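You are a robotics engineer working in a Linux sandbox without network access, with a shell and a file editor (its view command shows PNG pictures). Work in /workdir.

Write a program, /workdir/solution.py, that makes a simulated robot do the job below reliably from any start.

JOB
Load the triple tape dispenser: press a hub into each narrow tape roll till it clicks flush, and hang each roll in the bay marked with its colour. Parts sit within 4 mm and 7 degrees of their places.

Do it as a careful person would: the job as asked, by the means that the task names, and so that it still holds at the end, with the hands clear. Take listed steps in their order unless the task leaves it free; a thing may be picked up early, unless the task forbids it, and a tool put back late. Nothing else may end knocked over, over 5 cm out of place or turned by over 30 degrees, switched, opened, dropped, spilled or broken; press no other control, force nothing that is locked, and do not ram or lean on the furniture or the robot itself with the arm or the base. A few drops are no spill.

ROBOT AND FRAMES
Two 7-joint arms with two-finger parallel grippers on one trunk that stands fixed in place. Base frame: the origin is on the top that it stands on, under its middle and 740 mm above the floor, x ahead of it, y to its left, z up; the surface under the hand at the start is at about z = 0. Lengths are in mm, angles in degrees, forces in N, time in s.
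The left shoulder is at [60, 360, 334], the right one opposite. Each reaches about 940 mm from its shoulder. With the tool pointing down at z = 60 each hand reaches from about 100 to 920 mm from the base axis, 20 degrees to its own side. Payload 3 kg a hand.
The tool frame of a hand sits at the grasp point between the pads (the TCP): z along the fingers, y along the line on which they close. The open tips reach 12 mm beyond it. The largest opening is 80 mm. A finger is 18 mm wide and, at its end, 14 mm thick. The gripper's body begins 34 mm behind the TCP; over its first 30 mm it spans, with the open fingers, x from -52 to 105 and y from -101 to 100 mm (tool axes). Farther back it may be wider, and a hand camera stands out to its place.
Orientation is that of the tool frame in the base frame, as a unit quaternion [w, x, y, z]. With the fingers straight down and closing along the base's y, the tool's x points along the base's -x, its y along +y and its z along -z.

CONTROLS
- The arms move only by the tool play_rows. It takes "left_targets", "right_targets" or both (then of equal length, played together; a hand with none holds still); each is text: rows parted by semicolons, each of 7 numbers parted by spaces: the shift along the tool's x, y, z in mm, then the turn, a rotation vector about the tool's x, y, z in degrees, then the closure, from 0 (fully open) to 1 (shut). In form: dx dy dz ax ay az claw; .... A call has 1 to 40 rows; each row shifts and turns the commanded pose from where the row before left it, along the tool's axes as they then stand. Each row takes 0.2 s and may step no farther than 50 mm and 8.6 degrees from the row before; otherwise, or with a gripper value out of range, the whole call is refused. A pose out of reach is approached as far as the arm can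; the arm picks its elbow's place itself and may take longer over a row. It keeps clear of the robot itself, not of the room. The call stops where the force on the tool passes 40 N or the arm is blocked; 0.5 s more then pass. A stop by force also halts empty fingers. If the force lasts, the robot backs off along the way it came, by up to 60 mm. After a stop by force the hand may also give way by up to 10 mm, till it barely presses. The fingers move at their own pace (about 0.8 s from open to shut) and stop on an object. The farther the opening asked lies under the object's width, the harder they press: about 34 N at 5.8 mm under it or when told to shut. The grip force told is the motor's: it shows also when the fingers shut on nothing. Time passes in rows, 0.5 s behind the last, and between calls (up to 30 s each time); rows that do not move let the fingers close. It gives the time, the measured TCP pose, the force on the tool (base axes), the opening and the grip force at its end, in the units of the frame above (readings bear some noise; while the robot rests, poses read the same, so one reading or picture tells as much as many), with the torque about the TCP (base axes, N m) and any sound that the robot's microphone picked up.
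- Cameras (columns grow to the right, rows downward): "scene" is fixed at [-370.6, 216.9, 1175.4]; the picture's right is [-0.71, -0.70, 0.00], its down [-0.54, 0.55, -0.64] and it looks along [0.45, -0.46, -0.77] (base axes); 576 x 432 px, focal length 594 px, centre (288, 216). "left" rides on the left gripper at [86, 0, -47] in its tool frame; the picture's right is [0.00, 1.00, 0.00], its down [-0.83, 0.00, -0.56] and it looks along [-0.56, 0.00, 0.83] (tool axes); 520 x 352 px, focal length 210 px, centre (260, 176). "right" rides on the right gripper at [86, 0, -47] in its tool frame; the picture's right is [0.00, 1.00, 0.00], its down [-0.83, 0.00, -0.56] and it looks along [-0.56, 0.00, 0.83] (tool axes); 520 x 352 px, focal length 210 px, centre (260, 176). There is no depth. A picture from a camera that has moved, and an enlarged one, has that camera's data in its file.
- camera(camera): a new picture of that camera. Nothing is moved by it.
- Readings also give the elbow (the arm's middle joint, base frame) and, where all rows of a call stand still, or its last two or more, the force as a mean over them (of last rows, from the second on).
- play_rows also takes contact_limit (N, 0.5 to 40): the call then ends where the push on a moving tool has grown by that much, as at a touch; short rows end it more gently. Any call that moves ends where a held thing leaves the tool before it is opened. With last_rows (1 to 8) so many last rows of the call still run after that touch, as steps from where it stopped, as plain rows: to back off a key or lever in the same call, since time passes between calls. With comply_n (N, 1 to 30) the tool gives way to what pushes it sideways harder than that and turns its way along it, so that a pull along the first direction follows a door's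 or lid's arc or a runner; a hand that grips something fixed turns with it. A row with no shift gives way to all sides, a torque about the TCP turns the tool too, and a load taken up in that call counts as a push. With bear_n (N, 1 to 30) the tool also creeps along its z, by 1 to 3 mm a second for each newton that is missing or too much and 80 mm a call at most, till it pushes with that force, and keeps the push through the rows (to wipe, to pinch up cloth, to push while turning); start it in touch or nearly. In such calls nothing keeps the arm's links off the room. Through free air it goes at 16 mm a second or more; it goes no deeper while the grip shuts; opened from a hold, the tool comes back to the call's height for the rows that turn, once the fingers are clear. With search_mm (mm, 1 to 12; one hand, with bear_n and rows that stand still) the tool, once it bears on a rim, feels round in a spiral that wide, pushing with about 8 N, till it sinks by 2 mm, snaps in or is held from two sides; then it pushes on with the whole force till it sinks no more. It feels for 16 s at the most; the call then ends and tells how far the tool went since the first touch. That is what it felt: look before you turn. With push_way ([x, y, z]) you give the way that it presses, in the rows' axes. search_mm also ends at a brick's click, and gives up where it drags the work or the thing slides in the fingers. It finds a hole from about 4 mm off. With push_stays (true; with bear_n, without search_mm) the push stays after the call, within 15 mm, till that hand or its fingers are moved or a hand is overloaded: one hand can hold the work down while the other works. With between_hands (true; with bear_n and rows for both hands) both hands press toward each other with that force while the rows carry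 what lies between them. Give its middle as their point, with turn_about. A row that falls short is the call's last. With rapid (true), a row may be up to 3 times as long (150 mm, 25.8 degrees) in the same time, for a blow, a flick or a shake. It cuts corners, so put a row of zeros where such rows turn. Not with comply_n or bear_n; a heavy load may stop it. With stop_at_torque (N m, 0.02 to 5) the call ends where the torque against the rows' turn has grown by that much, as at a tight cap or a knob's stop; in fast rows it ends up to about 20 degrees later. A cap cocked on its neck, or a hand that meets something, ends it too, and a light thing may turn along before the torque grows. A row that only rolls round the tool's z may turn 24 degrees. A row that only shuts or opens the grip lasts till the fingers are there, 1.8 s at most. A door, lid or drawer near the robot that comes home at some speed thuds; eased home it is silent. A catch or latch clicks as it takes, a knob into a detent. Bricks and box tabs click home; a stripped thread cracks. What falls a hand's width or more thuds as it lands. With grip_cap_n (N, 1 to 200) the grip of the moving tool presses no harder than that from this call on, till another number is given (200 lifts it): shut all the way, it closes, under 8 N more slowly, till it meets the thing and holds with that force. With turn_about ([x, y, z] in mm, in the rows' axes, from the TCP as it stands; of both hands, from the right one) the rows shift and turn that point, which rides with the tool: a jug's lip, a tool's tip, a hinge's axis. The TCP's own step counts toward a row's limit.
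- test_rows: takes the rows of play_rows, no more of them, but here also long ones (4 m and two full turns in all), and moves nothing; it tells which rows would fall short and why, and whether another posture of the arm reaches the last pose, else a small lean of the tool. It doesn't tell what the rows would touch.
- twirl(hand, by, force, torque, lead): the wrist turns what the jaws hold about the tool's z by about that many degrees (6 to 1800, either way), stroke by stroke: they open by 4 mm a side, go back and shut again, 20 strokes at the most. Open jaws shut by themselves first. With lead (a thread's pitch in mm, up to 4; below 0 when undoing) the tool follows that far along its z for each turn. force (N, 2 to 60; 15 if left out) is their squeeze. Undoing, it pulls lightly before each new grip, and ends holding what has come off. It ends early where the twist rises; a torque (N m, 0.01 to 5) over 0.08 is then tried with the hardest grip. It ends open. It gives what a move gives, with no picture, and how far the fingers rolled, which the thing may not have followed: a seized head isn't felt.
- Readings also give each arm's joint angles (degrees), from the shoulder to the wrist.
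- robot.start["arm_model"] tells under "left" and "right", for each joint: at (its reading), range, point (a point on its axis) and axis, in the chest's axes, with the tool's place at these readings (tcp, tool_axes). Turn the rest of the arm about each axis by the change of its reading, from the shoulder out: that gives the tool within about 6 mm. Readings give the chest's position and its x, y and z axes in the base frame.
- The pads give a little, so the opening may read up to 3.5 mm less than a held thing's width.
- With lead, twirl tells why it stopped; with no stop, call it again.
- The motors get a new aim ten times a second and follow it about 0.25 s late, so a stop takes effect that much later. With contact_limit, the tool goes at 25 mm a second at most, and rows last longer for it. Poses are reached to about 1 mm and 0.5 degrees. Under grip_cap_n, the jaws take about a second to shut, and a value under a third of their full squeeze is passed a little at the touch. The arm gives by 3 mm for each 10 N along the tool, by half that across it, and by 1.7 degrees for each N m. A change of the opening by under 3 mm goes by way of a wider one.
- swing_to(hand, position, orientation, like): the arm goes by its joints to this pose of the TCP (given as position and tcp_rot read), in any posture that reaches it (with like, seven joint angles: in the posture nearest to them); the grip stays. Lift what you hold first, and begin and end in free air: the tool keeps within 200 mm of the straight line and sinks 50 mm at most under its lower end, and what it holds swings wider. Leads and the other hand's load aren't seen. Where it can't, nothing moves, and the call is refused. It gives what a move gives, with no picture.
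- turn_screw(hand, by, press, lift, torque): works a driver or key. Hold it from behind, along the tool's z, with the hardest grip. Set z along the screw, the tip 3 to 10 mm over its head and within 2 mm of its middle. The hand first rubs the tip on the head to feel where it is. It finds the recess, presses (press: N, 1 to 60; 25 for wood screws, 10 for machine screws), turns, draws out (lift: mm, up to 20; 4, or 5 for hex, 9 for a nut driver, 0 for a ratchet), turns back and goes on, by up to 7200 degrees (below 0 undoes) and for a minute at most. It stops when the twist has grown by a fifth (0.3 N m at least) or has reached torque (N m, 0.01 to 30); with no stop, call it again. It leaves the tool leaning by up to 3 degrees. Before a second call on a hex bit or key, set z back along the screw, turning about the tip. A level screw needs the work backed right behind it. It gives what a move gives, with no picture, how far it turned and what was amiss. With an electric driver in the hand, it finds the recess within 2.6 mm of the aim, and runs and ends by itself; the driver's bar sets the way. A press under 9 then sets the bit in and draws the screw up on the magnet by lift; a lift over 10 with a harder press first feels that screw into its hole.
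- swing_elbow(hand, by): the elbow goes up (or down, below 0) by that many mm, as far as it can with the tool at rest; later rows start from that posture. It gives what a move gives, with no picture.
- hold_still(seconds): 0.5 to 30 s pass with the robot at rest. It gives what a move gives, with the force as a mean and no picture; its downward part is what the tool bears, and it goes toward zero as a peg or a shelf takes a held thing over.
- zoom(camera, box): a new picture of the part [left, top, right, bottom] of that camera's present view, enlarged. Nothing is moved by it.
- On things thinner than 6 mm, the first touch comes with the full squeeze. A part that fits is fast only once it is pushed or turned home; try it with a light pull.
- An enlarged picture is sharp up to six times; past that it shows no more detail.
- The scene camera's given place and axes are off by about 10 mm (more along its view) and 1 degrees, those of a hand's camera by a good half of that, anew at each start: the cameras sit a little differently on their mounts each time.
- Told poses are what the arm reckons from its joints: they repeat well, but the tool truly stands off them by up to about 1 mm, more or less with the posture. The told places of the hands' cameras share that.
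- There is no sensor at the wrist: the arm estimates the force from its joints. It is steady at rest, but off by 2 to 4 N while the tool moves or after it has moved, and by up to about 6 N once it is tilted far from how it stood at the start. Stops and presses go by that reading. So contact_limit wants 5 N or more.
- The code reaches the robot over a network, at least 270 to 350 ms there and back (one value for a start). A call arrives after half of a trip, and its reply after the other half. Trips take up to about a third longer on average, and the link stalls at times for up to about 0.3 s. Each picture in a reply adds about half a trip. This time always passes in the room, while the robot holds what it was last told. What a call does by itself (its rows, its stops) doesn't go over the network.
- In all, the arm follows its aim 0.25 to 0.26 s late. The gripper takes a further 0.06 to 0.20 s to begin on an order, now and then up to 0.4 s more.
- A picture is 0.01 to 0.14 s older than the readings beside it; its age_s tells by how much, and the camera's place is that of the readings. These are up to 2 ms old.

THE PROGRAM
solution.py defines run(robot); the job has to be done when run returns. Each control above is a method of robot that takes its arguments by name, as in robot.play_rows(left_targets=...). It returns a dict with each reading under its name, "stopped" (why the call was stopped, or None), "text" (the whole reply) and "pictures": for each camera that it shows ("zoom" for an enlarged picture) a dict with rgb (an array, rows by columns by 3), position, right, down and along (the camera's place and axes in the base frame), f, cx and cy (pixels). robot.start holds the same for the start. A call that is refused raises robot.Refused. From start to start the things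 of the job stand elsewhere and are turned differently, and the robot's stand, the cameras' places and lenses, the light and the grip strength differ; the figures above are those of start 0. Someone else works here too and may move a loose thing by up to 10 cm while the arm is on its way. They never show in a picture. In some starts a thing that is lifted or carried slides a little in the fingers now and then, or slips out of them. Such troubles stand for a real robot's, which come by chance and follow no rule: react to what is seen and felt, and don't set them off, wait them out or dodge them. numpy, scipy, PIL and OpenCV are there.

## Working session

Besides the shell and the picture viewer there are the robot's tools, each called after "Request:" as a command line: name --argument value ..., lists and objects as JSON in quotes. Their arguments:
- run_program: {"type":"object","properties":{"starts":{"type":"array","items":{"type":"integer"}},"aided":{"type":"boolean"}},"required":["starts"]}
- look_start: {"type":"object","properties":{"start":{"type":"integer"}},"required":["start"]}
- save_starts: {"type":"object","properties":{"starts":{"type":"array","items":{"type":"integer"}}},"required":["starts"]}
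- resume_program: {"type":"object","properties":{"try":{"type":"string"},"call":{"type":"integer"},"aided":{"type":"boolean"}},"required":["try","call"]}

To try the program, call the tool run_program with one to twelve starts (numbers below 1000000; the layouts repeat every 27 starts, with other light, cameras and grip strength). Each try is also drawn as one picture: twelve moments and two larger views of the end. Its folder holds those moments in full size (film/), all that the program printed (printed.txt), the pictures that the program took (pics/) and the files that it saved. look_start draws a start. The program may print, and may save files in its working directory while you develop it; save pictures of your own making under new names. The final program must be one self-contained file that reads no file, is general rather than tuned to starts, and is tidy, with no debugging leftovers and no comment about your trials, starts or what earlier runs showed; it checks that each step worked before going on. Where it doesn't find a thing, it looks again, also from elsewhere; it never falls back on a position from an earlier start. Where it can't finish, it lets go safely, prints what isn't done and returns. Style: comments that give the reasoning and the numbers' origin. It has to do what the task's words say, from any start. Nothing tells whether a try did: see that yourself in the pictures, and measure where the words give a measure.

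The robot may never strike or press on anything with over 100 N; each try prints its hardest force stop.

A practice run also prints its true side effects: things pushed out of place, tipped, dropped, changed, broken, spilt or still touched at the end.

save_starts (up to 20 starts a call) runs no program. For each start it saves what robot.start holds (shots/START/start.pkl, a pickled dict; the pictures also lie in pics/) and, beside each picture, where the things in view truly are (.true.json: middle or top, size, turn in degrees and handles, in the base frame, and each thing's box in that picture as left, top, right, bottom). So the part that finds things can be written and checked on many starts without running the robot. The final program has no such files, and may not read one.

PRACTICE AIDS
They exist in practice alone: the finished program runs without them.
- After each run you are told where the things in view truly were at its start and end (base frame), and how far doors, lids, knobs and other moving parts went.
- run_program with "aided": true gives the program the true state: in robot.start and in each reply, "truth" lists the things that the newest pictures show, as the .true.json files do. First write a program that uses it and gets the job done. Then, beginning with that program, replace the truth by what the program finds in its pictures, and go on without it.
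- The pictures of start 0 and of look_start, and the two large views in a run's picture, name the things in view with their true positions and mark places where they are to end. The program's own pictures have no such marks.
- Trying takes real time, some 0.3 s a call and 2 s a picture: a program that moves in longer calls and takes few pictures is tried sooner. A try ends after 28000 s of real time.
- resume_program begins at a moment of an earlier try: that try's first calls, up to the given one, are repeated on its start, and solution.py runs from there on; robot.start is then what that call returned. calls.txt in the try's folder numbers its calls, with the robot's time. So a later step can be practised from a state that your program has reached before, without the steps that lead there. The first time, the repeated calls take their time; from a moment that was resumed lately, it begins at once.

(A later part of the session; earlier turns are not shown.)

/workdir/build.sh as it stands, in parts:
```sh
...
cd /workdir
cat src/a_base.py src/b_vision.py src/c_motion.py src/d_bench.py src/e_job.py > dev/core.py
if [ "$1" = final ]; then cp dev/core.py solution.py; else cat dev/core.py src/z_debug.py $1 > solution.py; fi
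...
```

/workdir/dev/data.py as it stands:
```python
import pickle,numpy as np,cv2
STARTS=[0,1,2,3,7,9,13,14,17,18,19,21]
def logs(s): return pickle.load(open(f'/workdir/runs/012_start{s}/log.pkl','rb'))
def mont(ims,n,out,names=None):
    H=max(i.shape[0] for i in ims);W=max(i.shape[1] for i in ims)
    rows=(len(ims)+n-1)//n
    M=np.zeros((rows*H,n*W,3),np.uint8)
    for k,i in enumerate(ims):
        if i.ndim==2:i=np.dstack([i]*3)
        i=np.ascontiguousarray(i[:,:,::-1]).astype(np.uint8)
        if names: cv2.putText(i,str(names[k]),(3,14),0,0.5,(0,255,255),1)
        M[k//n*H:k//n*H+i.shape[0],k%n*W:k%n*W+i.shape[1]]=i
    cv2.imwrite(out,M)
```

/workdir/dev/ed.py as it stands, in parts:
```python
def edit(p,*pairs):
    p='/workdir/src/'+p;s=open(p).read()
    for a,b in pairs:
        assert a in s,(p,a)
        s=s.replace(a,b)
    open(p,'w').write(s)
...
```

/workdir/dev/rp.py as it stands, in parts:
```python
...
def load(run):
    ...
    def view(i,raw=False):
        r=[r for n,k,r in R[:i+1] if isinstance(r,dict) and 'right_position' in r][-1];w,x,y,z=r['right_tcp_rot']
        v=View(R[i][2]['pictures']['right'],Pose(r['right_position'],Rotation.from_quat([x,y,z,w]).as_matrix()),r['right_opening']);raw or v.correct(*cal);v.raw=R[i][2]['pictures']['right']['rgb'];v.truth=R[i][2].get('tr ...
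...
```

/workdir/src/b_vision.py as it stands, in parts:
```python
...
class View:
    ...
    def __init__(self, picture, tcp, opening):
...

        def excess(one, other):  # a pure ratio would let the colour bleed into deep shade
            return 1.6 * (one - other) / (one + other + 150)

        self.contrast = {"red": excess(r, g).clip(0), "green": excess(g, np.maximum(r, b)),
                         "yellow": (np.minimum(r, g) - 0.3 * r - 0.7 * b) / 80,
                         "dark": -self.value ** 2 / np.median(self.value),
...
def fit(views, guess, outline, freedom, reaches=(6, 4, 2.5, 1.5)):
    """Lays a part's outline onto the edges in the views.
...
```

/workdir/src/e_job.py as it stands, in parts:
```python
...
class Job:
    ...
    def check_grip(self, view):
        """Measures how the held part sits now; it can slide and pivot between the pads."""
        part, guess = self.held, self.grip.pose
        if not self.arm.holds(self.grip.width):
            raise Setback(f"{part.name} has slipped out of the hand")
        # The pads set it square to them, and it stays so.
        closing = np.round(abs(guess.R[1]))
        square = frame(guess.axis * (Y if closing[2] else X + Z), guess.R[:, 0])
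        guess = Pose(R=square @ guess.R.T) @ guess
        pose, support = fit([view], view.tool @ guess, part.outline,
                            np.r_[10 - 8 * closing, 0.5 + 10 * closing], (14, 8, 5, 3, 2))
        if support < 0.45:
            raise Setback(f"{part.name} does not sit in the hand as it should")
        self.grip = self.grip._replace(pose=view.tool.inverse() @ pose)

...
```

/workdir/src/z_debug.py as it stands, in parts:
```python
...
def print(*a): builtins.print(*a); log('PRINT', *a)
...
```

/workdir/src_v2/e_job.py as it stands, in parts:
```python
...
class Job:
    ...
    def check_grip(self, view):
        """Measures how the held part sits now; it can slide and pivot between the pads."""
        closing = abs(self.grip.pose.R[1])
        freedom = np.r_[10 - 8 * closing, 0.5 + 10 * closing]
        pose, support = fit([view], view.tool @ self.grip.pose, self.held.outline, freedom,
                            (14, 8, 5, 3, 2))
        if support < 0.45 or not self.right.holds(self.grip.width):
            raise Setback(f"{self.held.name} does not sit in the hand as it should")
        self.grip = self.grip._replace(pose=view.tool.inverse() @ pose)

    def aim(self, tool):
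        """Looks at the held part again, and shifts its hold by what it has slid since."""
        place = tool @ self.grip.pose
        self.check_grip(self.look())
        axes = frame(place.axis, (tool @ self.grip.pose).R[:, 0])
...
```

```bash
cd /workdir && cat src/c_motion.py; cat src/z_debug.py; cat dev/rp.py; cat dev/ed.py; ls dev runs | head -150
```

```text
# ------------------------------------------------------------------------------------ motion

SHOULDER = np.array([60.0, -360.0, 334.0])  # the right one
DOWN = np.diag([1.0, -1.0, -1.0])           # fingers down, camera side toward x
# From the arm's model: each joint's axis and the link behind it.
LINKS = [(Z, 0 * Z), (Y, 0 * Z), (Z, 82.5 * X + 316 * Z), (Y, 384 * Z - 82.5 * X),
         (Z, 0 * Z), (Y, -88 * X), (Z, 207 * Z)]
# Where the arm is at ease: within the joints' ranges, and with the elbow about upright (joint 3).
LOWEST = np.array([-161, -96, -30, 9, -161, -30, -206])
HIGHEST = np.array([161, 96, 30, 172, 161, 176, 116])


def down(yaw, pitch=0.0):
    """Tool axes with the camera side toward yaw. A positive pitch raises that side."""
    return rot(yaw * Z) @ DOWN @ rot(pitch * Y)


def chain(joints):
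    """The frames of the right arm's joints and of its tool: 3 is the elbow, 4 the wrist."""
    frames = [Pose(SHOULDER)]
    for angle, (axis, link) in zip(joints, LINKS):
        frames.append(frames[-1] @ Pose(R=rot(angle * axis)) @ Pose(link))
    return frames


def follow(joints, tool):
    """The joint angles after a short straight move, for which the arm turns its joints least."""
    for share in (0.5, 1, 1):
        *frames, end = chain(joints)
        axes = np.array([joint.R @ axis for joint, (axis, _) in zip(frames, LINKS)])
        speeds = np.c_[np.radians(np.cross(axes, end.p - [joint.p for joint in frames])), axes]
        miss = np.r_[tool.p - end.p, rotvec(tool.R @ end.R.T)]
        joints = joints + share * miss @ np.linalg.pinv(speeds)
    return joints


def posture(tool):
    """The right arm's joint angles for a pose with the elbow straight up, or None.

    Each angle of the last joint fixes the wrist's place and so the arm; the right one has
    joint 6 square to the forearm. The ranges leave room for the elbow's drift.
    """
    if not -198 < to_polar(tool)[3] < 108:  # a leaning hand has to straighten up on its way
        return None
    q7 = np.radians(np.arange(-198.0, 108.0))
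    cos, sin = np.cos(q7)[:, None], np.sin(q7)[:, None]
    x6, y6 = cos * tool.R[:, 0] - sin * tool.R[:, 1], sin * tool.R[:, 0] + cos * tool.R[:, 1]
    wrist = tool.p + 88 * x6 - 207 * tool.axis - SHOULDER
    upper, fore = np.hypot(82.5, 316), np.hypot(82.5, 384)
    bend = np.clip((norm(wrist) ** 2 - upper ** 2 - fore ** 2) / (2 * upper * fore), -1, 1)
    q4 = np.arccos(bend) + np.arctan2(82.5, 316) + np.arctan2(82.5, 384)
    q1 = np.arctan2(wrist[:, 1], wrist[:, 0])
    q2 = np.arctan2(norm(wrist[:, :2]), wrist[:, 2]) - np.arctan2(
        82.5 - 82.5 * np.cos(q4) + 384 * np.sin(q4), 316 + 82.5 * np.sin(q4) + 384 * np.cos(q4))
    x4, y4, z4 = Rotation.from_euler("ZY", np.c_[q1, q2 + q4]).as_matrix().transpose(2, 0, 1)
    q5 = np.arctan2(-(x4 * y6).sum(1), (y4 * y6).sum(1))
    q6 = np.arctan2(-(z4 * x6).sum(1), z4 @ tool.axis)
    joints = np.degrees(np.c_[q1, q2, 0 * q1, q4, q5, q6, q7])
    skew = abs((z4 * y6).sum(1))
    skew += ((joints < [-140, -90, -1, 40, -95, -25, -200])
             | (joints > [140, 90, 1, 171, 95, 170, 110])).any(1)
    return joints[skew.argmin()] if skew.min() < 0.015 else None


def to_polar(tool):
    """A pose as the arm sees it: 1 / reach, azimuth, height, wrist turn and two tilts."""
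    lean = np.cross(tool.axis, -Z)
    upright = rot(unit(lean + 1e-9) * np.degrees(np.arcsin(min(1, norm(lean))))) @ tool.R
    azimuth = bearing(tool.p - SHOULDER)
    turn = (azimuth + 180 - bearing(upright[:, 0]) + 225) % 360 - 225  # joint 7's range
    return np.r_[1 / apart(tool.p, SHOULDER), azimuth, tool.p[2], turn,
                 rotvec(upright.T @ tool.R)[:2]]


def from_polar(polar):
    nearness, azimuth, z, turn, tilt_x, tilt_y = polar
    x, y, _ = SHOULDER + rot(azimuth * Z)[:, 0] / nearness
    return Pose([x, y, z], down(azimuth + 180 - turn) @ rot([tilt_x, tilt_y, 0]))


def through(corners):
    """Poses a row apart that lead from the first corner through the others."""
    poses = []
    for one, other in zip(corners, corners[1:]):
        a, b = to_polar(one), to_polar(other)
        n = int(np.ceil(max(norm(other.p - one.p) / 32, abs(b - a)[3:].max() / 7) - 0.2))
        poses += [from_polar(a + (b - a) * (i + 1) / n) for i in range(n)]
    return [*poses[:-1], corners[-1]]


# Points on the hand's hull in the tool frame: the gripper's body, the box on its back, the
# camera with its stalk, and the wrist.
HAND = np.r_[grid([-25, 0, 25], np.linspace(-100, 100, 9), [-34, -70, -105]),
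             grid([-52], [-13, 13], [-40, -82]),
             grid([88], [-16, 16], [-34, -80]), grid([65, 105], [-16, 16], [-57]),
             *(55 * spokes(8) - z * Z for z in (130, 190, 250))]


def finger_points(opening):
    """Points on both fingers. They are 14 thick at the pads and flare out behind them."""
    finger = np.concatenate([grid([-9, 0, 9], [0, thick], [z])
                             for z, thick in ((12, 14), (0, 15), (-12, 21), (-24, 28))])
    finger[:, 1] += opening / 2
    return np.r_[finger, finger * [1, -1, 1]]


def drum_points(radius):
    return np.r_[radius * spokes(16) + HALF * Z, radius * spokes(16) - HALF * Z]


class Arm:
    """One arm with its gripper, and its latest readings."""

    def __init__(self, robot, side):
        self.robot, self.side = robot, side
        self.sounds = []
        self.note(robot.start)
        self.closure = float(np.clip(1 - self.opening / 80, 0, 1))

    def note(self, reply):
        w, x, y, z = reply[f"{self.side}_tcp_rot"]
        self.pose = Pose(reply[f"{self.side}_position"],
                         Rotation.from_quat([x, y, z, w]).as_matrix())
        self.opening = reply[f"{self.side}_opening"]
        self.joints = np.array(reply[f"{self.side}_joint angles"])
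        self.stopped = reply.get("stopped")
        # A hub's catch snaps as it takes and pops as it lets go.
        self.sounds += re.findall("snap|pop", reply.get("text", "").partition("heard")[2])

    def play(self, rows, **options):
        for first in range(0, len(rows), 40):
            text = ";".join(" ".join(f"{v:.3f}" for v in (*row, self.closure))
                            for row in rows[first:first + 40])
            self.note(self.robot.play_rows(**{f"{self.side}_targets": text}, **options))
            if self.stopped:
                break

    def rows(self, poses, step):
        rows, now = [], self.pose
        for pose in poses:
            turn = rotvec(now.R.T @ pose.R)
            n = int(max(norm(pose.p - now.p) / step, norm(turn) / 8)) + 1
            rows += [(*(pose.p - now.p) / n @ now.R @ rot(turn * i / n), *turn / n)
                     for i in range(n)]
            now = pose
        return rows

    def go(self, *poses, step=40):
        """Moves through free air, where any stop is a setback."""
        self.play(self.rows(poses, step))
        if self.stopped or norm(self.pose.p - poses[-1].p) > 12:
            raise Setback(f"the {self.side} hand did not get there ({self.stopped})")

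    def feel(self, *poses, step=5):
        """Moves slowly till it touches something; tells how far from the goal it ended."""
        # The force reading wanders by up to 4 N in motion, so 8 N is a sure touch.
        self.play(self.rows(poses, step), contact_limit=8)
        return norm(self.pose.p - poses[-1].p)

    def jaws(self, opening):
        if abs(1 - opening / 80 - self.closure) > 0.01:
            self.closure = 1 - opening / 80
            self.play([np.zeros(6)])
            if self.stopped:  # a stop halts the fingers too
                self.play([np.zeros(6)])

    def holds(self, width):
        """Whether the shut fingers are on something this wide; the pads give up to 3.5 mm."""
        return self.closure == 1 and width - 3.5 < self.opening < width + 3

    def swing(self, pose, like):
        x, y, z, w = Rotation.from_matrix(pose.R).as_quat().tolist()
        self.note(self.robot.swing_to(hand=self.side, position=pose.p.tolist(),
                                      orientation=[w, x, y, z], like=list(map(float, like))))
        if self.stopped:
            raise Setback(f"the {self.side} arm was stopped ({self.stopped})")


# The pose of a held part in the tool frame, its width between the pads, and the opening on the
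# way in. That leaves 9 to 13 mm of play a side, as far as the hub's rim and the bore allow.
Grip = collections.namedtuple("Grip", "pose width opening")


def pin_grip(pitch, cant=0):
    """Across the pin, with the fingertips 2 mm over the hub's web."""
    tool = Pose((17.5 + abs(pitch) / 15 + abs(cant) / 2) * Z, rot(cant * X) @ down(0, pitch))
    return Grip(tool.inverse(), 2 * PIN_R, 28.0)


def wall_grip(pitch, side):
    """On a roll's wall, with the fingertips 4 mm over its lower face."""
    tool = Pose([0, side * WALL_R, 4 + abs(pitch) / 10], down(0, pitch))
    return Grip(tool.inverse(), ROLL_R - BORE_R, 36.0)


def edge_grips(radius):
    """On both faces of a standing part.

    On a roll the fingertips end 3.5 short of the hub's face, as they would push the hub out of
    its catch. On a hub they only take the rim, which stands out of a bay far enough.
    """
    middle = (51.3 if radius == ROLL_R else 40.5) * Z
    return [Grip(Pose(middle, frame(Y, X)), 2 * HALF, opening) for opening in (50.0, BAY_OPENING)]


BAY_OPENING = 31.0  # any wider, and the fingers would touch the roll in the next bay
PITCHES = (0, 10, 20, 30, 45, -10, -20, -35)  # leaning reaches parts beside an arm's foot
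PIN_GRIPS = [pin_grip(pitch) for pitch in PITCHES]
# A hub can tip by 16 degrees on its pin, so in a tight place the hand may lean sideways too.
CANTED_GRIPS = [pin_grip(pitch, cant) for pitch in PITCHES for cant in (14, -14)]
WALL_GRIPS = [wall_grip(pitch, side) for pitch in PITCHES[:5] for side in (1, -1)]


def way_out(tool, grip):
    """The direction in which open fingers leave the part: along its axle, or straight back."""
    return -tool.axis if abs(grip.pose.axis[1]) > 0.9 else (tool @ grip.pose).axis


def above(tool, back=15.0, up=Z):
    """Where a hold is approached from: 35 up, which frees pin and bore, then back along the
    fingers, which stays in reach beside the arm's foot."""
    return tool + (35 * up - back * tool.axis)


# ---- development logging
import pickle, time, traceback, sys, builtins
np.set_printoptions(precision=1, suppress=True, linewidth=200)
LOGF = globals().get('LOGF', 'log.txt')
def log(*a, **k):
    with open(LOGF, 'a') as f: builtins.print(*a, file=f, **k)
def print(*a): builtins.print(*a); log('PRINT', *a)
def _fmt(a):
    if isinstance(a, Part) and a.pose is None: return a.name
    if isinstance(a, Part): return f'{a.colour or "hub"}{a.pose.p}t{a.pose.tilt:.1f}'
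    if isinstance(a, Pose): return f'P{a.p}t{a.tilt:.1f}'
    if isinstance(a, Grip): return _fmt(a.pose)
    if isinstance(a, (list, tuple)): return '[' + ','.join(map(_fmt, a)) + ']'
    if isinstance(a, View): return 'V'
    if isinstance(a, dict): return '{}'
    if isinstance(a, float): return f'{a:.2f}'
    return str(a)
class Spy:
    def __init__(s, r):
        s.r = r; s.start = r.start; s.Refused = r.Refused; s.rec = [('start', {}, r.start)]; s.T = {}; s.cpu = time.process_time()
    def __getattr__(s, n):
        def call(**k):
            cpu = time.process_time() - s.cpu
            try: r = getattr(s.r, n)(**k)
            except s.Refused as e:
                s.rec.append((n, k, str(e))); log('REFUSED', n, e); raise
            s.rec.append((n, k, r))
            h = 'left' if 'left_targets' in k or k.get('hand') == 'left' else 'right'
            if h + '_position' in r:
                ex = [l[:150] for l in r['text'].split('\n') if not l.startswith(('time', 'left', 'right', 'chest', 'stops so', 'hardest', 'head'))]
                log(f'   {len(s.rec)-1} {sys._getframe(2).f_code.co_name} {n[:4]} {h[0]} t{r["time"]} cpu{cpu:.1f}', r[h + '_position'], 'F', np.round(r[h + '_contact_force']).astype(int).tolist(), 'op', r[h + '_opening'], 'q', np.round(r[h + '_joint angles']).astype(int).tolist(), ex or '')
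            else:
                log(f'   {len(s.rec)-1} {n}')
                for t in r.get('truth') or []:
                    if 'leaflet' in t['name'] or not ('tape' in t['name'] or 'hub' in t['name']): continue
                    key = (t['name'], tuple(t['centre']), t['tilt'])
                    if key not in s.T: s.T[key] = 1; log('      TRUE', t['name'], t['centre'], t['yaw'], t['tilt'])
            s.cpu = time.process_time()
            return r
        return call
def _trace(cls, names):
    for n in names:
        if not hasattr(cls, n): continue
        def wrap(f, n=n):
            def g(self, *a, **k):
                log('>', n, *map(_fmt, a)); r = f(self, *a, **k)
                log('<', n, *[_fmt(x) for x in a if isinstance(x, Part)], '=', _fmt(r), 'grip', _fmt(self.grip))
                if n == 'survey': log('  BENCH', _fmt(self.bench.parts()), _fmt(self.bench.dispenser), _fmt(self.bench.board), self.bench.pressed)
                return r
            return g
        setattr(cls, n, wrap(getattr(cls, n)))
_trace(Job, 'survey gather search grasp put press push_home check_grip hang let_go'.split())
_fit = fit
def fit(views, guess, outline, *a, **k):
    r = _fit(views, guess, outline, *a, **k); f = sys._getframe(1); c = f.f_code.co_name
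    if c == 'settle': c = f.f_back.f_code.co_name
    if hasattr(Job, c) and c not in ('gather','locate_dispenser') and (c!='hanging' or r[1]>0.4): log('      fit', c, len(views), outline.__name__, _fmt(r))
    return r
_cal = calibrate
def calibrate(v):
    r = _cal(v); log('CAL', np.round(r[0], 2).tolist(), r[1], 'TOOL', np.round(np.r_[r[2].p, rotvec(r[2].R)], 3).tolist()); return r
_run = run
def run(robot):
    spy = Spy(robot)
    try: _run(spy)
    except Exception as e: log(*[f'  TB {f.name}:{f.lineno} {f.line}' for f in traceback.extract_tb(e.__traceback__) if f.name!='g'], sep='\n'); print('CRASH', repr(e))
    if LOGF == 'log.txt': pickle.dump(spy.rec, open('rec.pkl', 'wb'))

"""helpers to look at a recorded run"""
import sys,pickle,re;sys.path.insert(0,'/workdir/dev')
from core import *
from data import mont
np.set_printoptions(precision=1,suppress=True,linewidth=200)
def load(run):
    R=pickle.load(open(f'/workdir/runs/{run}/rec.pkl','rb'));L=open(f'/workdir/runs/{run}/log.txt').read()
    m=re.findall(r'CAL \[(.*?)\] \[(.*?)\]',L);cal=(np.array(eval(m[-1][0])),np.array(m[-1][1].split(),float)) if m else (np.zeros(6),np.zeros(3))
    t=re.findall(r'TOOL \[(.*?)\]',L)
    if t:t=np.array(eval(t[-1]));cal=(*cal,Pose(t[:3],rot(t[3:])))
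    else:cal=(*cal,Pose([86,0,-47],[[0.0, -0.827, -0.5622], [1.0, 0.0, 0.0], [0.0, -0.5622, 0.827]]).inverse())
    def view(i,raw=False):
        r=[r for n,k,r in R[:i+1] if isinstance(r,dict) and 'right_position' in r][-1];w,x,y,z=r['right_tcp_rot']
        v=View(R[i][2]['pictures']['right'],Pose(r['right_position'],Rotation.from_quat([x,y,z,w]).as_matrix()),r['right_opening']);raw or v.correct(*cal);v.raw=R[i][2]['pictures']['right']['rgb'];v.truth=R[i][2].get('truth');return v
    return R,view
def draw(v,pose,outline,k=2,w=110):
    c=v.pixel(pose.p);M=np.array([[k,0,w*k-k*c[0]],[0,k,w*k-k*c[1]]]);im=cv2.warpAffine(v.raw,M,(int(2*w*k),int(2*w*k)),flags=cv2.INTER_CUBIC)
    im=np.clip((im/255)**0.7*300,0,255).astype(np.uint8)
    pts,pix,n,f=find_edges(v,pose,outline,2.5)
    for u in v.pixel(pose(pts)):cv2.circle(im,tuple(np.round(M@[*u,1]).astype(int)),1,(255,255,0),-1)
    for u in pix[f]:cv2.circle(im,tuple(np.round(M@[*u,1]).astype(int)),1,(0,255,255),-1)
    return im
if __name__=='__main__':
    R,view=load(sys.argv[1]);I=list(map(int,sys.argv[2:]));mont([np.clip((view(i).raw/255)**.75*290,0,255) for i in I],min(len(I),2 if len(I)<5 else 3),'/tmp/a.png',I)
def edit(p,*pairs):
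    p='/workdir/src/'+p;s=open(p).read()
    for a,b in pairs:
        assert a in s,(p,a)
        s=s.replace(a,b)
    open(p,'w').write(s)
def between(p,a,b,new):
    p='/workdir/src/'+p;s=open(p).read();i=s.index(a);j=s.index(b,i) if b else len(s);open(p,'w').write(s[:i]+new+s[j:])
dev:
a.png
b.png
cal.pkl
collect012.py
core.py
data.py
drop.py
drop2.py
drop3.py
ed.py
geo.py
ik.pkl
ikdata.py
ikfit.py
kin.py
lg.sh
lib0.py
m0.png
m1.png
m2.png
mkroll.py
mont.py
ob.pkl
p0.py
plans.sh
res114.py
res76.py
rolls.pkl
rp.py
slips.py
stands.py
sum.py
survey.py
t.py
t_ba.py
t_bias.py
t_cal.py
t_con.py
t_det.py
t_edge.py
t_held.py
t_hub.py
t_land.py
t_marks.py
t_moved.py
t_orth.py
t_plan.py
t_up.py
t_yel.py
truth.py
up.pkl

runs:
002_start1
004_start5
005_start5
006_start5
007_start0
007_start21
007_start3
007_start5
008_start5
009_start5
010_start5
011_start5
012_start0
012_start1
012_start13
012_start14
012_start17
012_start18
012_start19
012_start2
012_start21
012_start3
012_start7
012_start9
013_start2
014_start2
015_start2
016_start2
017_start5
018_start2
019_start0
019_start1
019_start13
019_start19
019_start3
019_start7
020_start0
020_start2
020_start7
021_start1
021_start29
021_start30
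021_start31
021_start32
021_start33
021_start35
021_start36
021_start37
021_start38
021_start39
021_start40
022_start41
022_start42
022_start44
022_start45
022_start46
022_start47
022_start50
022_start62
023_start110
023_start111
023_start113
023_start114
023_start116
023_start121
023_start122
023_start126
023_start127
023_start128
023_start133
023_start134
024_start114
025_start54
025_start55
025_start58
025_start61
025_start63
025_start65
025_start66
025_start70
025_start76
025_start78
026_start76
027_start216
027_start217
027_start220
027_start223
027_start225
027_start226
027_start227
027_start228
027_start231
027_start233
027_start237
027_start239
028_start100
```

```bash
cd /workdir && cp -r src src_v5 && cat dev/t_held.py; echo ------; cat dev/t_con.py; echo -----; cat dev/drop3.py; echo ----; cat dev/sum.py; cat dev/lg.sh; cat dev/plans.sh; cat dev/t_plan.py
```

```text
import sys,glob;sys.path.insert(0,'/workdir/dev')
from rp import *
D=pickle.load(open('/workdir/dev/rolls.pkl','rb'));ims=[]
for d in D:
    if d['kind']!='heldE':continue
    t=d['t'];col=t['name'].split()[1];v=View(d['pic'],Pose(*d['tool']),d['op']);v.eye=Pose(*d['eye']);c=np.array(t['centre']);o=roll_outline(col);v.raw=d['pic']['rgb']
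    p,s=fit([v],v.tool@Pose([0,0,51.3],frame(Y,Z)),o,np.array([10,10,2,.5,.5,10.5]),(14,8,5,3,2));e=(p.p-c)@v.tool.R
    if abs(e).max()>2.8 or s<0.7:print(d['run'],d['i'],col,e,round(s,2),v.tool.local(c),v.tool.local(v.eye.p));ims.append(draw(v,p,o,2,150)[:,200:400])
mont(ims[:8],8,'/tmp/a.png',range(8))
------
import sys,glob;sys.path.insert(0,'/workdir/dev')
from rp import *
import types
from multiprocessing import Pool
np.set_printoptions(precision=2)
D=pickle.load(open('/workdir/dev/rolls.pkl','rb'));src=open('/workdir/dev/core.py').read()
old='"green": excess(g, np.maximum(r, b)),'
VAR={n:old[:-1]+f'.clip({c}),' for n,c in (('-.15',-.15),('-.07',-.07),('0',0))}
def one(name):
    m=types.ModuleType('m');exec(src.replace(old,VAR[name]),m.__dict__);out=collections.defaultdict(list)
    for d in D:
        t=d['t'];col=t['name'].split()[1]
        if col!='green':continue
        v=m.View(d['pic'],Pose(*d['tool']),d['op']);v.eye=Pose(*d['eye']);c=np.array(t['centre']);o=m.roll_outline(col);k=d['kind']
        if k=='heldE':
            p,s=m.fit([v],v.tool@Pose([0,0,51.3],frame(Y,Z)),o,np.array([10,10,2,.5,.5,10.5]),(14,8,5,3,2));e=(p.p-c)@v.tool.R
        else:
            g=Pose(c+[1,-1,0],frame(rot((t['yaw']+90)*Z)[:,0],Z) if k=='stand' else np.eye(3));p,s=m.fit([v],g,o,FREE,(10,6,4,2.5,1.5));e=(p.p-c)@v.eye.R
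        out[k,col].append([*e,s])
    txt=''
    for k in sorted(out):
        a=np.array(out[k]);txt+=f'{name} {k} n{len(a)} med {np.median(a[:,:3],0)} p90 {np.percentile(abs(a[:,:3]),90,0)} max {abs(a[:,:3]).max(0).round(1)} sup {np.percentile(a[:,3],[0,5,50])}\n'
    return txt
print('\n'.join(Pool(2).map(one,list(VAR))))
-----

# ---- practice only: sends a standing roll rolling toward the back, to exercise the recovery
import zlib
_ti=Job.__init__
def _init(self,robot):
    _ti(self,robot);self.rng=np.random.default_rng(zlib.crc32(robot.start['pictures']['scene']['rgb'].tobytes()));self.rolled=set()
Job.__init__=_init
_take=Job.take
def take(self,part,grip):
    if grip.width!=2*HALF or not part.colour or part.colour in self.rolled: return _take(self,part,grip)
    self.grasp(part,grip);self.rolled.add(part.colour);arm=self.arm
    d=unit(np.cross(part.pose.axis,Z));d*=np.sign(d[0]);v=self.rng.uniform(18,40)
    rows=[(3*Z,1),(v*d,1),(v*d,0.4),(v*d+5*Z,0.4),(v*d+25*Z,0.4),(25*Z,0.4)]
    arm.note(self.robot.play_rows(right_targets=";".join(" ".join(f"{x:.3f}" for x in (*(s@arm.pose.R),0,0,0,c)) for s,c in rows)))
    log('PRINT ROLL',part.name,part.pose.p,round(bearing(d)),round(v));arm.closure=0.4
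    raise Setback('practice drop')
Job.take=take
----
"""summary of runs: python dev/sum.py 019"""
import sys,glob,pickle,re,numpy as np
for d in sorted(glob.glob(f'/workdir/runs/{sys.argv[1]}_*'),key=lambda d:int(d.split('start')[-1])):
    try:L=open(d+'/log.txt').read().split('\n');R=pickle.load(open(d+'/rec.pkl','rb'))
    except Exception as e:print(d,e);continue
    steps=''.join({'survey':'S','put':'c','press':'p','hang':'h','let_go':'!'}.get(l.split()[1],'') for l in L if l.startswith('> '))
    print(d.split('/')[-1],int(d.split('start')[-1])%27,steps,'elbow',min(r['right_elbow'][1] for n,k,r in R if isinstance(r,dict) and 'right_elbow' in r))
    call=0
    for l in L:
        m=re.match(r'   (\d+) ',l)
        if m:call=m.group(1)
        if l.startswith(('PRINT','REFUSED','  TB')) or 'leant' in l or ('heard' in l and 'snap' not in l):print('    ',call,re.sub(' +',' ',l)[:210])
#!/bin/bash
# usage: lg.sh run from-pattern nlines
sed -n "/$2/,\$p" /workdir/runs/$1/log.txt | sed 's/ cpu[0-9.]*//; s/ play//; s/  */ /g; s/, /,/g; s/\[ /[/g' | cut -c1-190 | head -${3:-60}
export OMP_NUM_THREADS=1 OPENBLAS_NUM_THREADS=1; cd /workdir
timeout 560 python dev/t_plan.py $(seq 0 2 26) > /tmp/p0.txt 2>&1 &
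timeout 560 python dev/t_plan.py $(seq 1 2 26) > /tmp/p1.txt 2>&1; wait; cat /tmp/p0.txt /tmp/p1.txt | sort -n | sed 's/ [cps][rgyh][0-9]*\b\( \|$\)/\1/g; s/ [cps][rgyh][0-9]*\( \|$\)/\1/g; s/ h[rgy][01]*\b//g'
"""runs the step logic and the travel logic on true layouts with a simulated arm"""
import sys,time,re;sys.path.insert(0,'/workdir/dev')
from truth import *
from core import *
import core
np.set_printoptions(precision=0,suppress=True,linewidth=200)
def layout(s):
    T=truth(s)
    for f in glob.glob('/workdir/runs/02*/rec.pkl') if s in (4,10,11,23) else []:
        if int(f.split('start')[-1].split('/')[0])%27==s:
            for n,k,r in pickle.load(open(f,'rb'))[:28]:
                for t in r.get('truth') or []:
                    if not any(u['name']==t['name'] and np.linalg.norm(np.subtract(u['centre'],t['centre']))<5 for u in T):T.append(t)
            break
    return T
def mk(s):
    b=Bench();L=None
    for t in layout(s):
        P=Pose(t['centre'],rot(t['yaw']*Z));n=t['name']
        if 'disp' in n:b.dispenser=P+-46*Z
        elif 'narrow' in n:b.add(Part(P,n.split()[1]))
        elif n=='tape hub':b.hubs.append(Part(P))
        elif n=='tape roll board':b.board=P+-6*Z
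        elif 'loading leaflet' in n:L=P+-133*Z
    return b,L
def real(b,L,pts):
    l=L.local(pts)
    leaf=np.maximum.reduce([abs(l[:,0])-210,(-96+0.5*l[:,2]-l[:,1])*0.89,l[:,2]-265]).min()
    y=pts[:,1]-b.dispenser.p[1];rol=np.maximum.reduce([349-y,abs(pts[:,0]-275)-110,pts[:,2]-41]).min()
    return min(leaf,rol)
class FakeArm:
    def __init__(s,j):
        s.j=j;s.pose=Pose([340,j.bench.dispenser.p[1]+60,320],down(bearing(np.array([280,j.bench.dispenser.p[1]+420]))+180,30));s.joints=posture(s.pose);s.opening=80
        s.sw=0;s.gap=(99,'');s.elbow=99;s.lim=0;s.dev=0
    def check(s,p,strict):
        j=s.j;pts=p(HAND)
        if strict:
            pts=np.r_[pts,p(finger_points(s.opening))]
            if j.held:pts=np.r_[pts,(p@j.grip.pose)(drum_points(j.held.radius))]
        s.gap=min(s.gap,(min(real(j.bench,j.L,pts),j.bench.gap(pts,[j.held]) if strict else 99),f'{len(j.o)}{strict}'))
    def go(s,*poses,step=40,strict='w'):
        for p in poses:
            s.joints=follow(s.joints,p);s.pose=p;s.check(p,strict);s.elbow=min(s.elbow,s.j.bench.elbow_room(s.joints));s.lim=max(s.lim,abs(s.joints.clip(LOWEST-3,HIGHEST+3)-s.joints).max())
    def swing(s,pose,q):
        s.sw+=1
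        for t in np.linspace(0,1,7):p=chain(s.joints+(q-s.joints)*t)[-1];s.check(p,'s');s.dev=max(s.dev,norm(p.p-pose.p))
        s.joints=q
    def jaws(s,o):s.opening=o
VIEW=None
class Fake(Job):
    def __init__(s,b,L):
        global VIEW
        s.bench=b;s.L=L;s.held=s.grip=None;s.o=[];s.arm=FakeArm(s);s.robot=type('R',(),{'Refused':KeyError})
        if VIEW is None:
            import rp;VIEW=rp.load('020_start0')[1](156)
        s.view=VIEW
    def look(s):return s.view
    def take(s,part,grip):
        c,t=s.bench.best_hold(part.pose,grip,part);a=s.arm;a.jaws(grip.opening);s.look_at(part.pose(drum_points(part.radius+8)),above(t,100))
        s.travel(above(t,up=way_out(t,grip)));a.go(t+30*way_out(t,grip),t,t+30*Z,above(t),strict='');a.jaws(grip.width);s.held,s.grip=part,grip;s.c=c;s.t=t.tilt
    def put(s,place,k='c'):
        c,t=s.bench.best_hold(place,s.grip,s.held if k!='p' else s.roll);a=s.arm
        if k=='p':s.look_at(place(drum_points(62)),above(t,120))
        if k=='h':s.look_at(s.bench.dispenser(grid(range(-75,76,25),[MARK_Y-18,MARK_Y+18],[MARK_Z])),above(t,115))
        s.travel(above(t) if k!='h' else t+110*Z);out=way_out(t,s.grip);a.go(t+30*Z,t,t+30*out,above(t,up=out),strict='');s.held.pose=t@s.grip.pose
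        if k=='c':k='s' if place.tilt>45 else 'c' if s.bench.seated(s.held) else 'A'
        if k=='s' and place.p[2]<60:k='B'
        s.o.append(f'{k}{(s.held.colour or "h")[0]}{s.t:.0f}'+(f'({s.c:.0f},{c:.0f})' if max(c,s.c)>35 else ''));s.held=s.grip=None
    def press(s,hub,roll,grip):
        s.take(hub,grip);s.roll=roll;s.put(roll.pose,'p');s.bench.hubs.remove(hub);s.bench.filled.add(roll.colour);s.bench.pressed.add(roll.colour)
    def hang(s,roll):s.grip=s.grip._replace(opening=BAY_OPENING);s.put(s.bench.bay(roll.colour),'h')
def play(b,L,name):
    j=Fake(b,L);t0=time.time();a=j.arm
    try:
        while b.unhung() and len(j.o)<20:j.step()
    except Setback as e:j.o.append(str(e))
    print(name,f'{time.time()-t0:.0f}s sw{a.sw} dev{a.dev:.0f} gap{a.gap[0]:.0f}@{a.gap[1]} elbow{a.elbow:.0f} lim{a.lim:.0f}',*j.o,flush=True)
if __name__=='__main__':
  for s in map(int,sys.argv[1:]) if sys.argv[1:] else range(27):
    b,L=mk(s)
    if not b.board or b.missing():print(s,'incomplete',[p.name for p in b.missing()],b.board is None);continue
    play(b,L,s)
```

```bash
cd /workdir && export OMP_NUM_THREADS=1 && python - <<'E'
import sys;sys.path.insert(0,'dev')
from ed import *
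edit('b_vision.py',
("""        def excess(one, other):  # a pure ratio would let the colour bleed into deep shade
            return 1.6 * (one - other) / (one + other + 150)

        self.contrast = {"red": excess(r, g).clip(0), "green": excess(g, np.maximum(r, b)),
""","""        # A pure ratio would let the colour bleed into deep shade. Without the floor, the edge of
        # a roll of the opposite colour would be the stronger one.
        def excess(one, other):
            return (1.6 * (one - other) / (one + other + 150)).clip(-0.03)

        self.contrast = {"red": excess(r, g), "green": excess(g, np.maximum(r, b)),
"""))
edit('e_job.py',
("""        pose, support = fit([view], view.tool @ guess, part.outline,
                            np.r_[10 - 8 * closing, 0.5 + 10 * closing], (14, 8, 5, 3, 2))
        if support < 0.45:
""","""        freedom = np.r_[10 - 8 * closing, 0.5 + 10 * closing]
        pose, support = None, 0.0
        for slide in (0 * Z, 8 * Z, 8 * X, -8 * X):
            other = fit([view], view.tool @ (guess + slide), part.outline, freedom,
                        (14, 8, 5, 3, 2))
            if other[1] > support + 0.05:
                pose, support = other
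            if support > 0.85:
                break
        if support < 0.45:
"""))
E
./build.sh && python dev/t_held.py; dev/lg.sh 028_start106 'leant' 12; python dev/sum.py 028 | grep -v ROLL | grep -v "practice drop" | cut -c1-170 | head -120
```

```text
1755 solution.py
021_start36 200 green [0.  1.6 0.5] 0.65 [-2.5 -0.7 52.1] [ 79.5  -4.3 -51.5]
022_start46 199 red [ 1.1  0.7 -2.8] 0.83 [ 2.6 -1.5 51.8] [ 87.2  -4.4 -45.3]
025_start55 193 red [ -4.8   0.1 -11.8] 0.5 [ 0.9  0.2 61.9] [ 84.5   0.2 -58.1]
028_start237 182 red [ 0.3  0.1 -2.8] 0.83 [ 0.2  0.9 51.7] [ 94.4   5.7 -59.5]
028_start237 329 green [ 0.7  0.7 -3.2] 0.8 [-0.5 -0.3 51.3] [ 94.4   5.7 -59.5]
028_start237 359 green [ 0.6  0.5 -3.1] 0.78 [ 0.5  0.3 50.9] [ 94.4   5.7 -59.5]
028_start237 256 green [ 3.2 -0.5 -4.9] 0.61 [-0.3  0.3 51.6] [ 94.4   5.7 -59.5]
028_start237 170 red [ 0.6  0.  -3. ] 0.93 [-0.1  1.  51.8] [ 94.4   5.7 -59.5]
 294 go r t647.2 [466.8,-14.9,120.4] F [0,1,0] op 49.8 q [38,50,3,77,0,108,36] ['the right wrist leant on something,up to 10 N','stopped in row 3 (right hand): the arm was blocked; the comma
PRINT Setback: the right hand did not get there (stopped in row 3 (right hand): the arm was blocked; the commanded pose is now the measured one)
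> let_go
 295 g hold r t649.0 [466.4,-14.5,120.8] F [1,1,0] op 49.8 q [38,50,3,77,0,108,36] 
 296 jaws r t651.1 [465.8,-13.5,121.2] F [1,0,-1] op 57.8 q [38,50,3,77,0,108,36] 
 297 go r t652.5 [475.0,-6.9,165.4] F [0,0,-2] op 57.8 q [38,48,3,73,0,114,36] 
< let_go = None grip None
> survey [] -20
 298 go r t654.7 [334.2,12.6,319.5] F [0,2,-1] op 57.8 q [40,5,15,112,-1,94,1] 
 299 jaws r t655.9 [334.3,12.7,319.5] F [0,2,-1] op 79.9 q [40,5,15,111,-1,94,1] 
 300 camera
 301 go r t660.0 [308.5,-258.8,319.1] F [0,1,0] op 79.9 q [23,-29,-1,147,0,92,0] 
028_start81 0 Sc!Scc!!pp!Sp!S!Sp!Sc!Schc!S!S!S!Sh!S!S!S!S!Sccc!Sc!Sccc!Scc!Scc!Sc!Sccc!Sc!Sccc!Scc!Sc!Sccc!Scc!Sccc!Scc!Scc!Sc!Scc!Scc!Scc!Sc! elbow -600.0
     42 PRINT Setback: the right hand did not get there (stopped in row 8 (right hand): the held thing left the tool; the commanded pose is now the measured one)
     84 PRINT Setback: the yellow roll has moved
     90 PRINT Setback: the yellow roll has moved
     128 PRINT Setback: the right hand did not get there (stopped in row 5 (right hand): the held thing left the tool; the commanded pose is now the measured one)
     149 PRINT Setback: the right hand did not get there (stopped in row 10 (right hand): the held thing left the tool; the commanded pose is now the measured one)
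     178 PRINT Setback: not found: a hub
     214 PRINT Setback: a hub is no longer where it was
     362 PRINT Setback: not found: the green roll
     379 PRINT Setback: not found: the green roll
     396 PRINT Setback: not found: the green roll
     422 PRINT Setback: the hand cannot get at the parts that are left
     434 PRINT Setback: the hand cannot get at the parts that are left
     441 PRINT Setback: the hand cannot get at the parts that are left
     450 PRINT Setback: the hand cannot get at the parts that are left
     459 PRINT Setback: the hand cannot get at the parts that are left
     507 PRINT Setback: the hand cannot get at the parts that are left
     541 PRINT Setback: the right hand did not get there (stopped in row 5 (right hand): the held thing left the tool; the commanded pose is now the measured one)
     590 PRINT Setback: the hand cannot get at the parts that are left
     627 PRINT Setback: the hand cannot get at the parts that are left
     664 PRINT Setback: the hand cannot get at the parts that are left
     685 PRINT Setback: the right hand did not get there (stopped in row 5 (right hand): the held thing left the tool; the commanded pose is now the measured one)
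     740 PRINT Setback: the hand cannot get at the parts that are left
     766 PRINT Setback: the yellow roll has slipped out of the hand
     811 PRINT Setback: the right hand did not get there (stopped in row 2 (right hand): the held thing left the tool; the commanded pose is now the measured one)
     845 PRINT Setback: the yellow roll has slipped out of the hand
     867 PRINT Setback: the yellow roll has slipped out of the hand
     916 PRINT Setback: the hand cannot get at the parts that are left
     953 PRINT Setback: the yellow roll does not sit in the hand as it should
     1008 PRINT Setback: the hand cannot get at the parts that are left
     1049 PRINT Setback: the hand cannot get at the parts that are left
     1090 PRINT Setback: the hand cannot get at the parts that are left
     1115 PRINT Setback: the right hand did not get there (stopped in row 1 (right hand): the held thing left the tool; the commanded pose is now the measured one)
     1156 PRINT Setback: the hand cannot get at the parts that are left
     1193 PRINT Setback: the hand cannot get at the parts that are left
     1226 PRINT Setback: the right hand did not get there (stopped in row 1 (right hand): the held thing left the tool; the commanded pose is now the measured one)
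     1247 PRINT Setback: the right hand did not get there (stopped in row 1 (right hand): the held thing left the tool; the commanded pose is now the measured one)
     1250 PRINT Not done: no roll hangs in these bays: yellow
028_start83 2 Sccpppc!Shc!Shc!ShS elbow -434.0
028_start85 4 Scccpppc!Sc!Shc!Shc!S!SchS elbow -554.1
     171 PRINT Setback: the right hand did not get there (stopped in row 5 (right hand): the held thing left the tool; the commanded pose is now the measured one)
     297 PRINT Setback: the fingers missed the yellow roll
028_start88 7 Scccpppc!Schc!Shc!Sc!SchS elbow -583.1
     281 PRINT Setback: the yellow roll does not sit in the hand as it should
028_start90 9 Scc!!cpppc!Schc!S!hc!S!S!S!S!S!S!S!S! elbow -581.9
     62 PRINT Setback: the green roll has moved
     68 PRINT Setback: the green roll has moved
     269 PRINT Setback: the green roll has moved
     338 PRINT Setback: not found: the yellow roll
     367 PRINT Setback: the right hand did not get there (stopped in row 4 (right hand): the force on the tool passed its limit at 40 N (the readings are from after the s
     404 PRINT Setback: the right hand did not get there (stopped in row 1 (right hand): the force on the tool passed its limit at 40 N (the readings are from after the s
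     423 PRINT Setback: not found: the yellow roll
     444 PRINT Setback: the fingers met something on the way to the yellow roll
     471 PRINT Setback: the fingers met something on the way to the yellow roll
     493 PRINT Setback: not found: the yellow roll
     516 PRINT Setback: the fingers met something on the way to the yellow roll
     519 PRINT Not done: no roll hangs in these bays: yellow
028_start93 12 Sccpppc!Schc!S!S!Sc!S!S!S!S!S!S!S!S! elbow -514.0
     223 PRINT Setback: the fingers met something on the way to the green roll
     245 PRINT Setback: not found: the green roll
     316 PRINT Setback: the fingers met something on the way to the green roll
     338 PRINT Setback: not found: the green roll
     359 PRINT Setback: not found: the green roll
     382 PRINT Setback: the fingers met something on the way to the green roll
     402 PRINT Setback: not found: the green roll
     421 PRINT Setback: not found: the green roll
     448 PRINT Setback: the fingers met something on the way to the green roll
     468 PRINT Setback: not found: the green roll
     469 PRINT Not done: no roll hangs in these bays: green, yellow
028_start95 14 Scc!Sccp!Sppccpc!S!S!Shc!Shc!ShS elbow -513.9
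     48 PRINT Setback: the right hand did not get there (stopped in row 8 (right hand): the held thing left the tool; the commanded pose is now the measured one)
     98  98 go play r t210.5 cpu0.2 [423.4, -254.2, 196.4] F [0, -1, 1] op 0.0 q [35, -17, -20, 159, -8, 37, 11] ['heard: thud', 'stopped in row 21 (right hand): the held
     98 PRINT Setback: the right hand did not get there (stopped in row 21 (right hand): the held thing left the tool; the commanded pose is now the measured one)
     237 PRINT Setback: the right hand did not get there (None)
     240 PRINT Setback: the right hand did not get there (None)
028_start97 16 Sc!!cpppc!Schc!Schc!SchS elbow -612.9
     46 PRINT Setback: the green roll has moved
     52 PRINT Setback: the green roll has moved
028_start100 19 Sccpppc!Schc!Sc!Shc!ShS elbow -395.0
     176 PRINT Setback: the right hand did not get there (stopped in row 1 (right hand): the held thing left the tool; the commanded pose is now the measured one)
028_start105 24 Sccpppc!Sc!S!S!S!!S!S!S!S! elbow -576.0
     209 PRINT Setback: the right hand did not get there (stopped in row 4 (right hand): the force on the tool passed its limit at 40 N (the readings are from after the s
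     230 PRINT Setback: the right hand did not get there (stopped in row 4 (right hand): the force on the tool passed its limit at 40 N (the readings are from after the s
     250 PRINT Setback: the red roll has moved
     258 PRINT Setback: the fingers met something on the way to the red roll
     282 PRINT Setback: the fingers met something on the way to the red roll
     305 PRINT Setback: the fingers met something on the way to the red roll
     332 PRINT Setback: the fingers met something on the way to the red roll
     354 PRINT Setback: not found: the green roll
     355 PRINT Not done: no roll hangs in these bays: red, green, yellow
028_start106 25 Sccp!Scpppc!Schc!Shc!S!ShS elbow -426.0
     59  59 go play r t135.6 cpu0.2 [370.6, 96.8, 169.7] F [0, 1, 1] op 0.0 q [41, 14, 15, 127, -6, 39, 11] ['heard: thud', 'stopped in row 10 (right hand): the held thin
     59 PRINT Setback: the right hand did not get there (stopped in row 10 (right hand): the held thing left the tool; the commanded pose is now the measured one)
     294  294 go play r t647.2 cpu0.2 [466.8, -14.9, 120.4] F [0, 1, 0] op 49.8 q [38, 50, 3, 77, 0, 108, 36] ['the right wrist leant on something, up to 10 N', 'stopped 
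     294 PRINT Setback: the right hand did not get there (stopped in row 3 (right hand): the arm was blocked; the commanded pose is now the measured one)
     312  312 go play r t685.2 cpu0.2 [477.0, -18.4, 111.4] F [0, 1, -1] op 49.8 q [36, 52, 4, 75, -1, 108, 36] ['the right wrist leant on something, up to 4 N']
028_start237 21 Scccpppc!Shc!Sch!S!S!Sh!Sh!Sh!S!c!S!ShhS elbow -612.9
     256 PRINT Setback: the green roll does not sit in the hand as it should
     279 PRINT Setback: not found: the green roll
     302 PRINT Setback: not found: the green roll
     329 PRINT Setback: the green roll does not sit in the hand as it should
     359 PRINT Setback: the green roll does not sit in the hand as it should
     391 PRINT Setback: the green roll does not sit in the hand as it should
     412 PRINT Setback: the green roll has moved
     460 PRINT Setback: not found: the green roll
```

```bash
cd /workdir && export OMP_NUM_THREADS=1 && python - <<'E'
import sys;sys.path.insert(0,'dev')
from rp import *
R,view=load('028_start90')
I=[i for i,(n,k,r) in enumerate(R) if n=='camera'][:9];print(I)
mont([np.clip((view(i).raw/255)**.75*290,0,255) for i in I],3,'/tmp/a.png',I)
for t in view(I[0]).truth:print(t['name'],t['centre'],t.get('size'),t['yaw'])
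E
```

```text
[6, 8, 12, 14, 16, 20, 23, 25, 29]
triple tape dispenser [310.0, -329.0, 46.0] [156.0, 210.0, 92.0] -90.0
narrow red tape roll [291.0, -540.0, 24.0] [108.0, 108.0, 24.0] 62.0
narrow yellow tape roll [95.0, -600.0, 24.0] [108.0, 108.0, 24.0] 98.0
tape hub [173.0, -31.0, 24.0] [75.0, 75.0, 42.0] 84.0
tape hub [261.0, -94.0, 24.0] [75.0, 75.0, 42.0] 84.0
tape hub [162.0, -138.0, 24.0] [75.0, 75.0, 42.0] 84.0
steel roller [250.0, 63.0, 23.0] [30.0, 30.0, 160.0] 90.0
hub board [214.0, -89.0, 6.0] [190.0, 180.0, 12.0] -96.0
steel roller [250.0, 125.0, 23.0] [30.0, 30.0, 160.0] 90.0
roller board [250.0, 125.0, 7.0] [164.0, 170.0, 13.0] -90.0
tape loading leaflet [545.0, -254.0, 133.0] [420.0, 193.0, 265.0] -90.0
rubber roller [250.0, 187.0, 23.0] [31.0, 31.0, 160.0] 90.0
```

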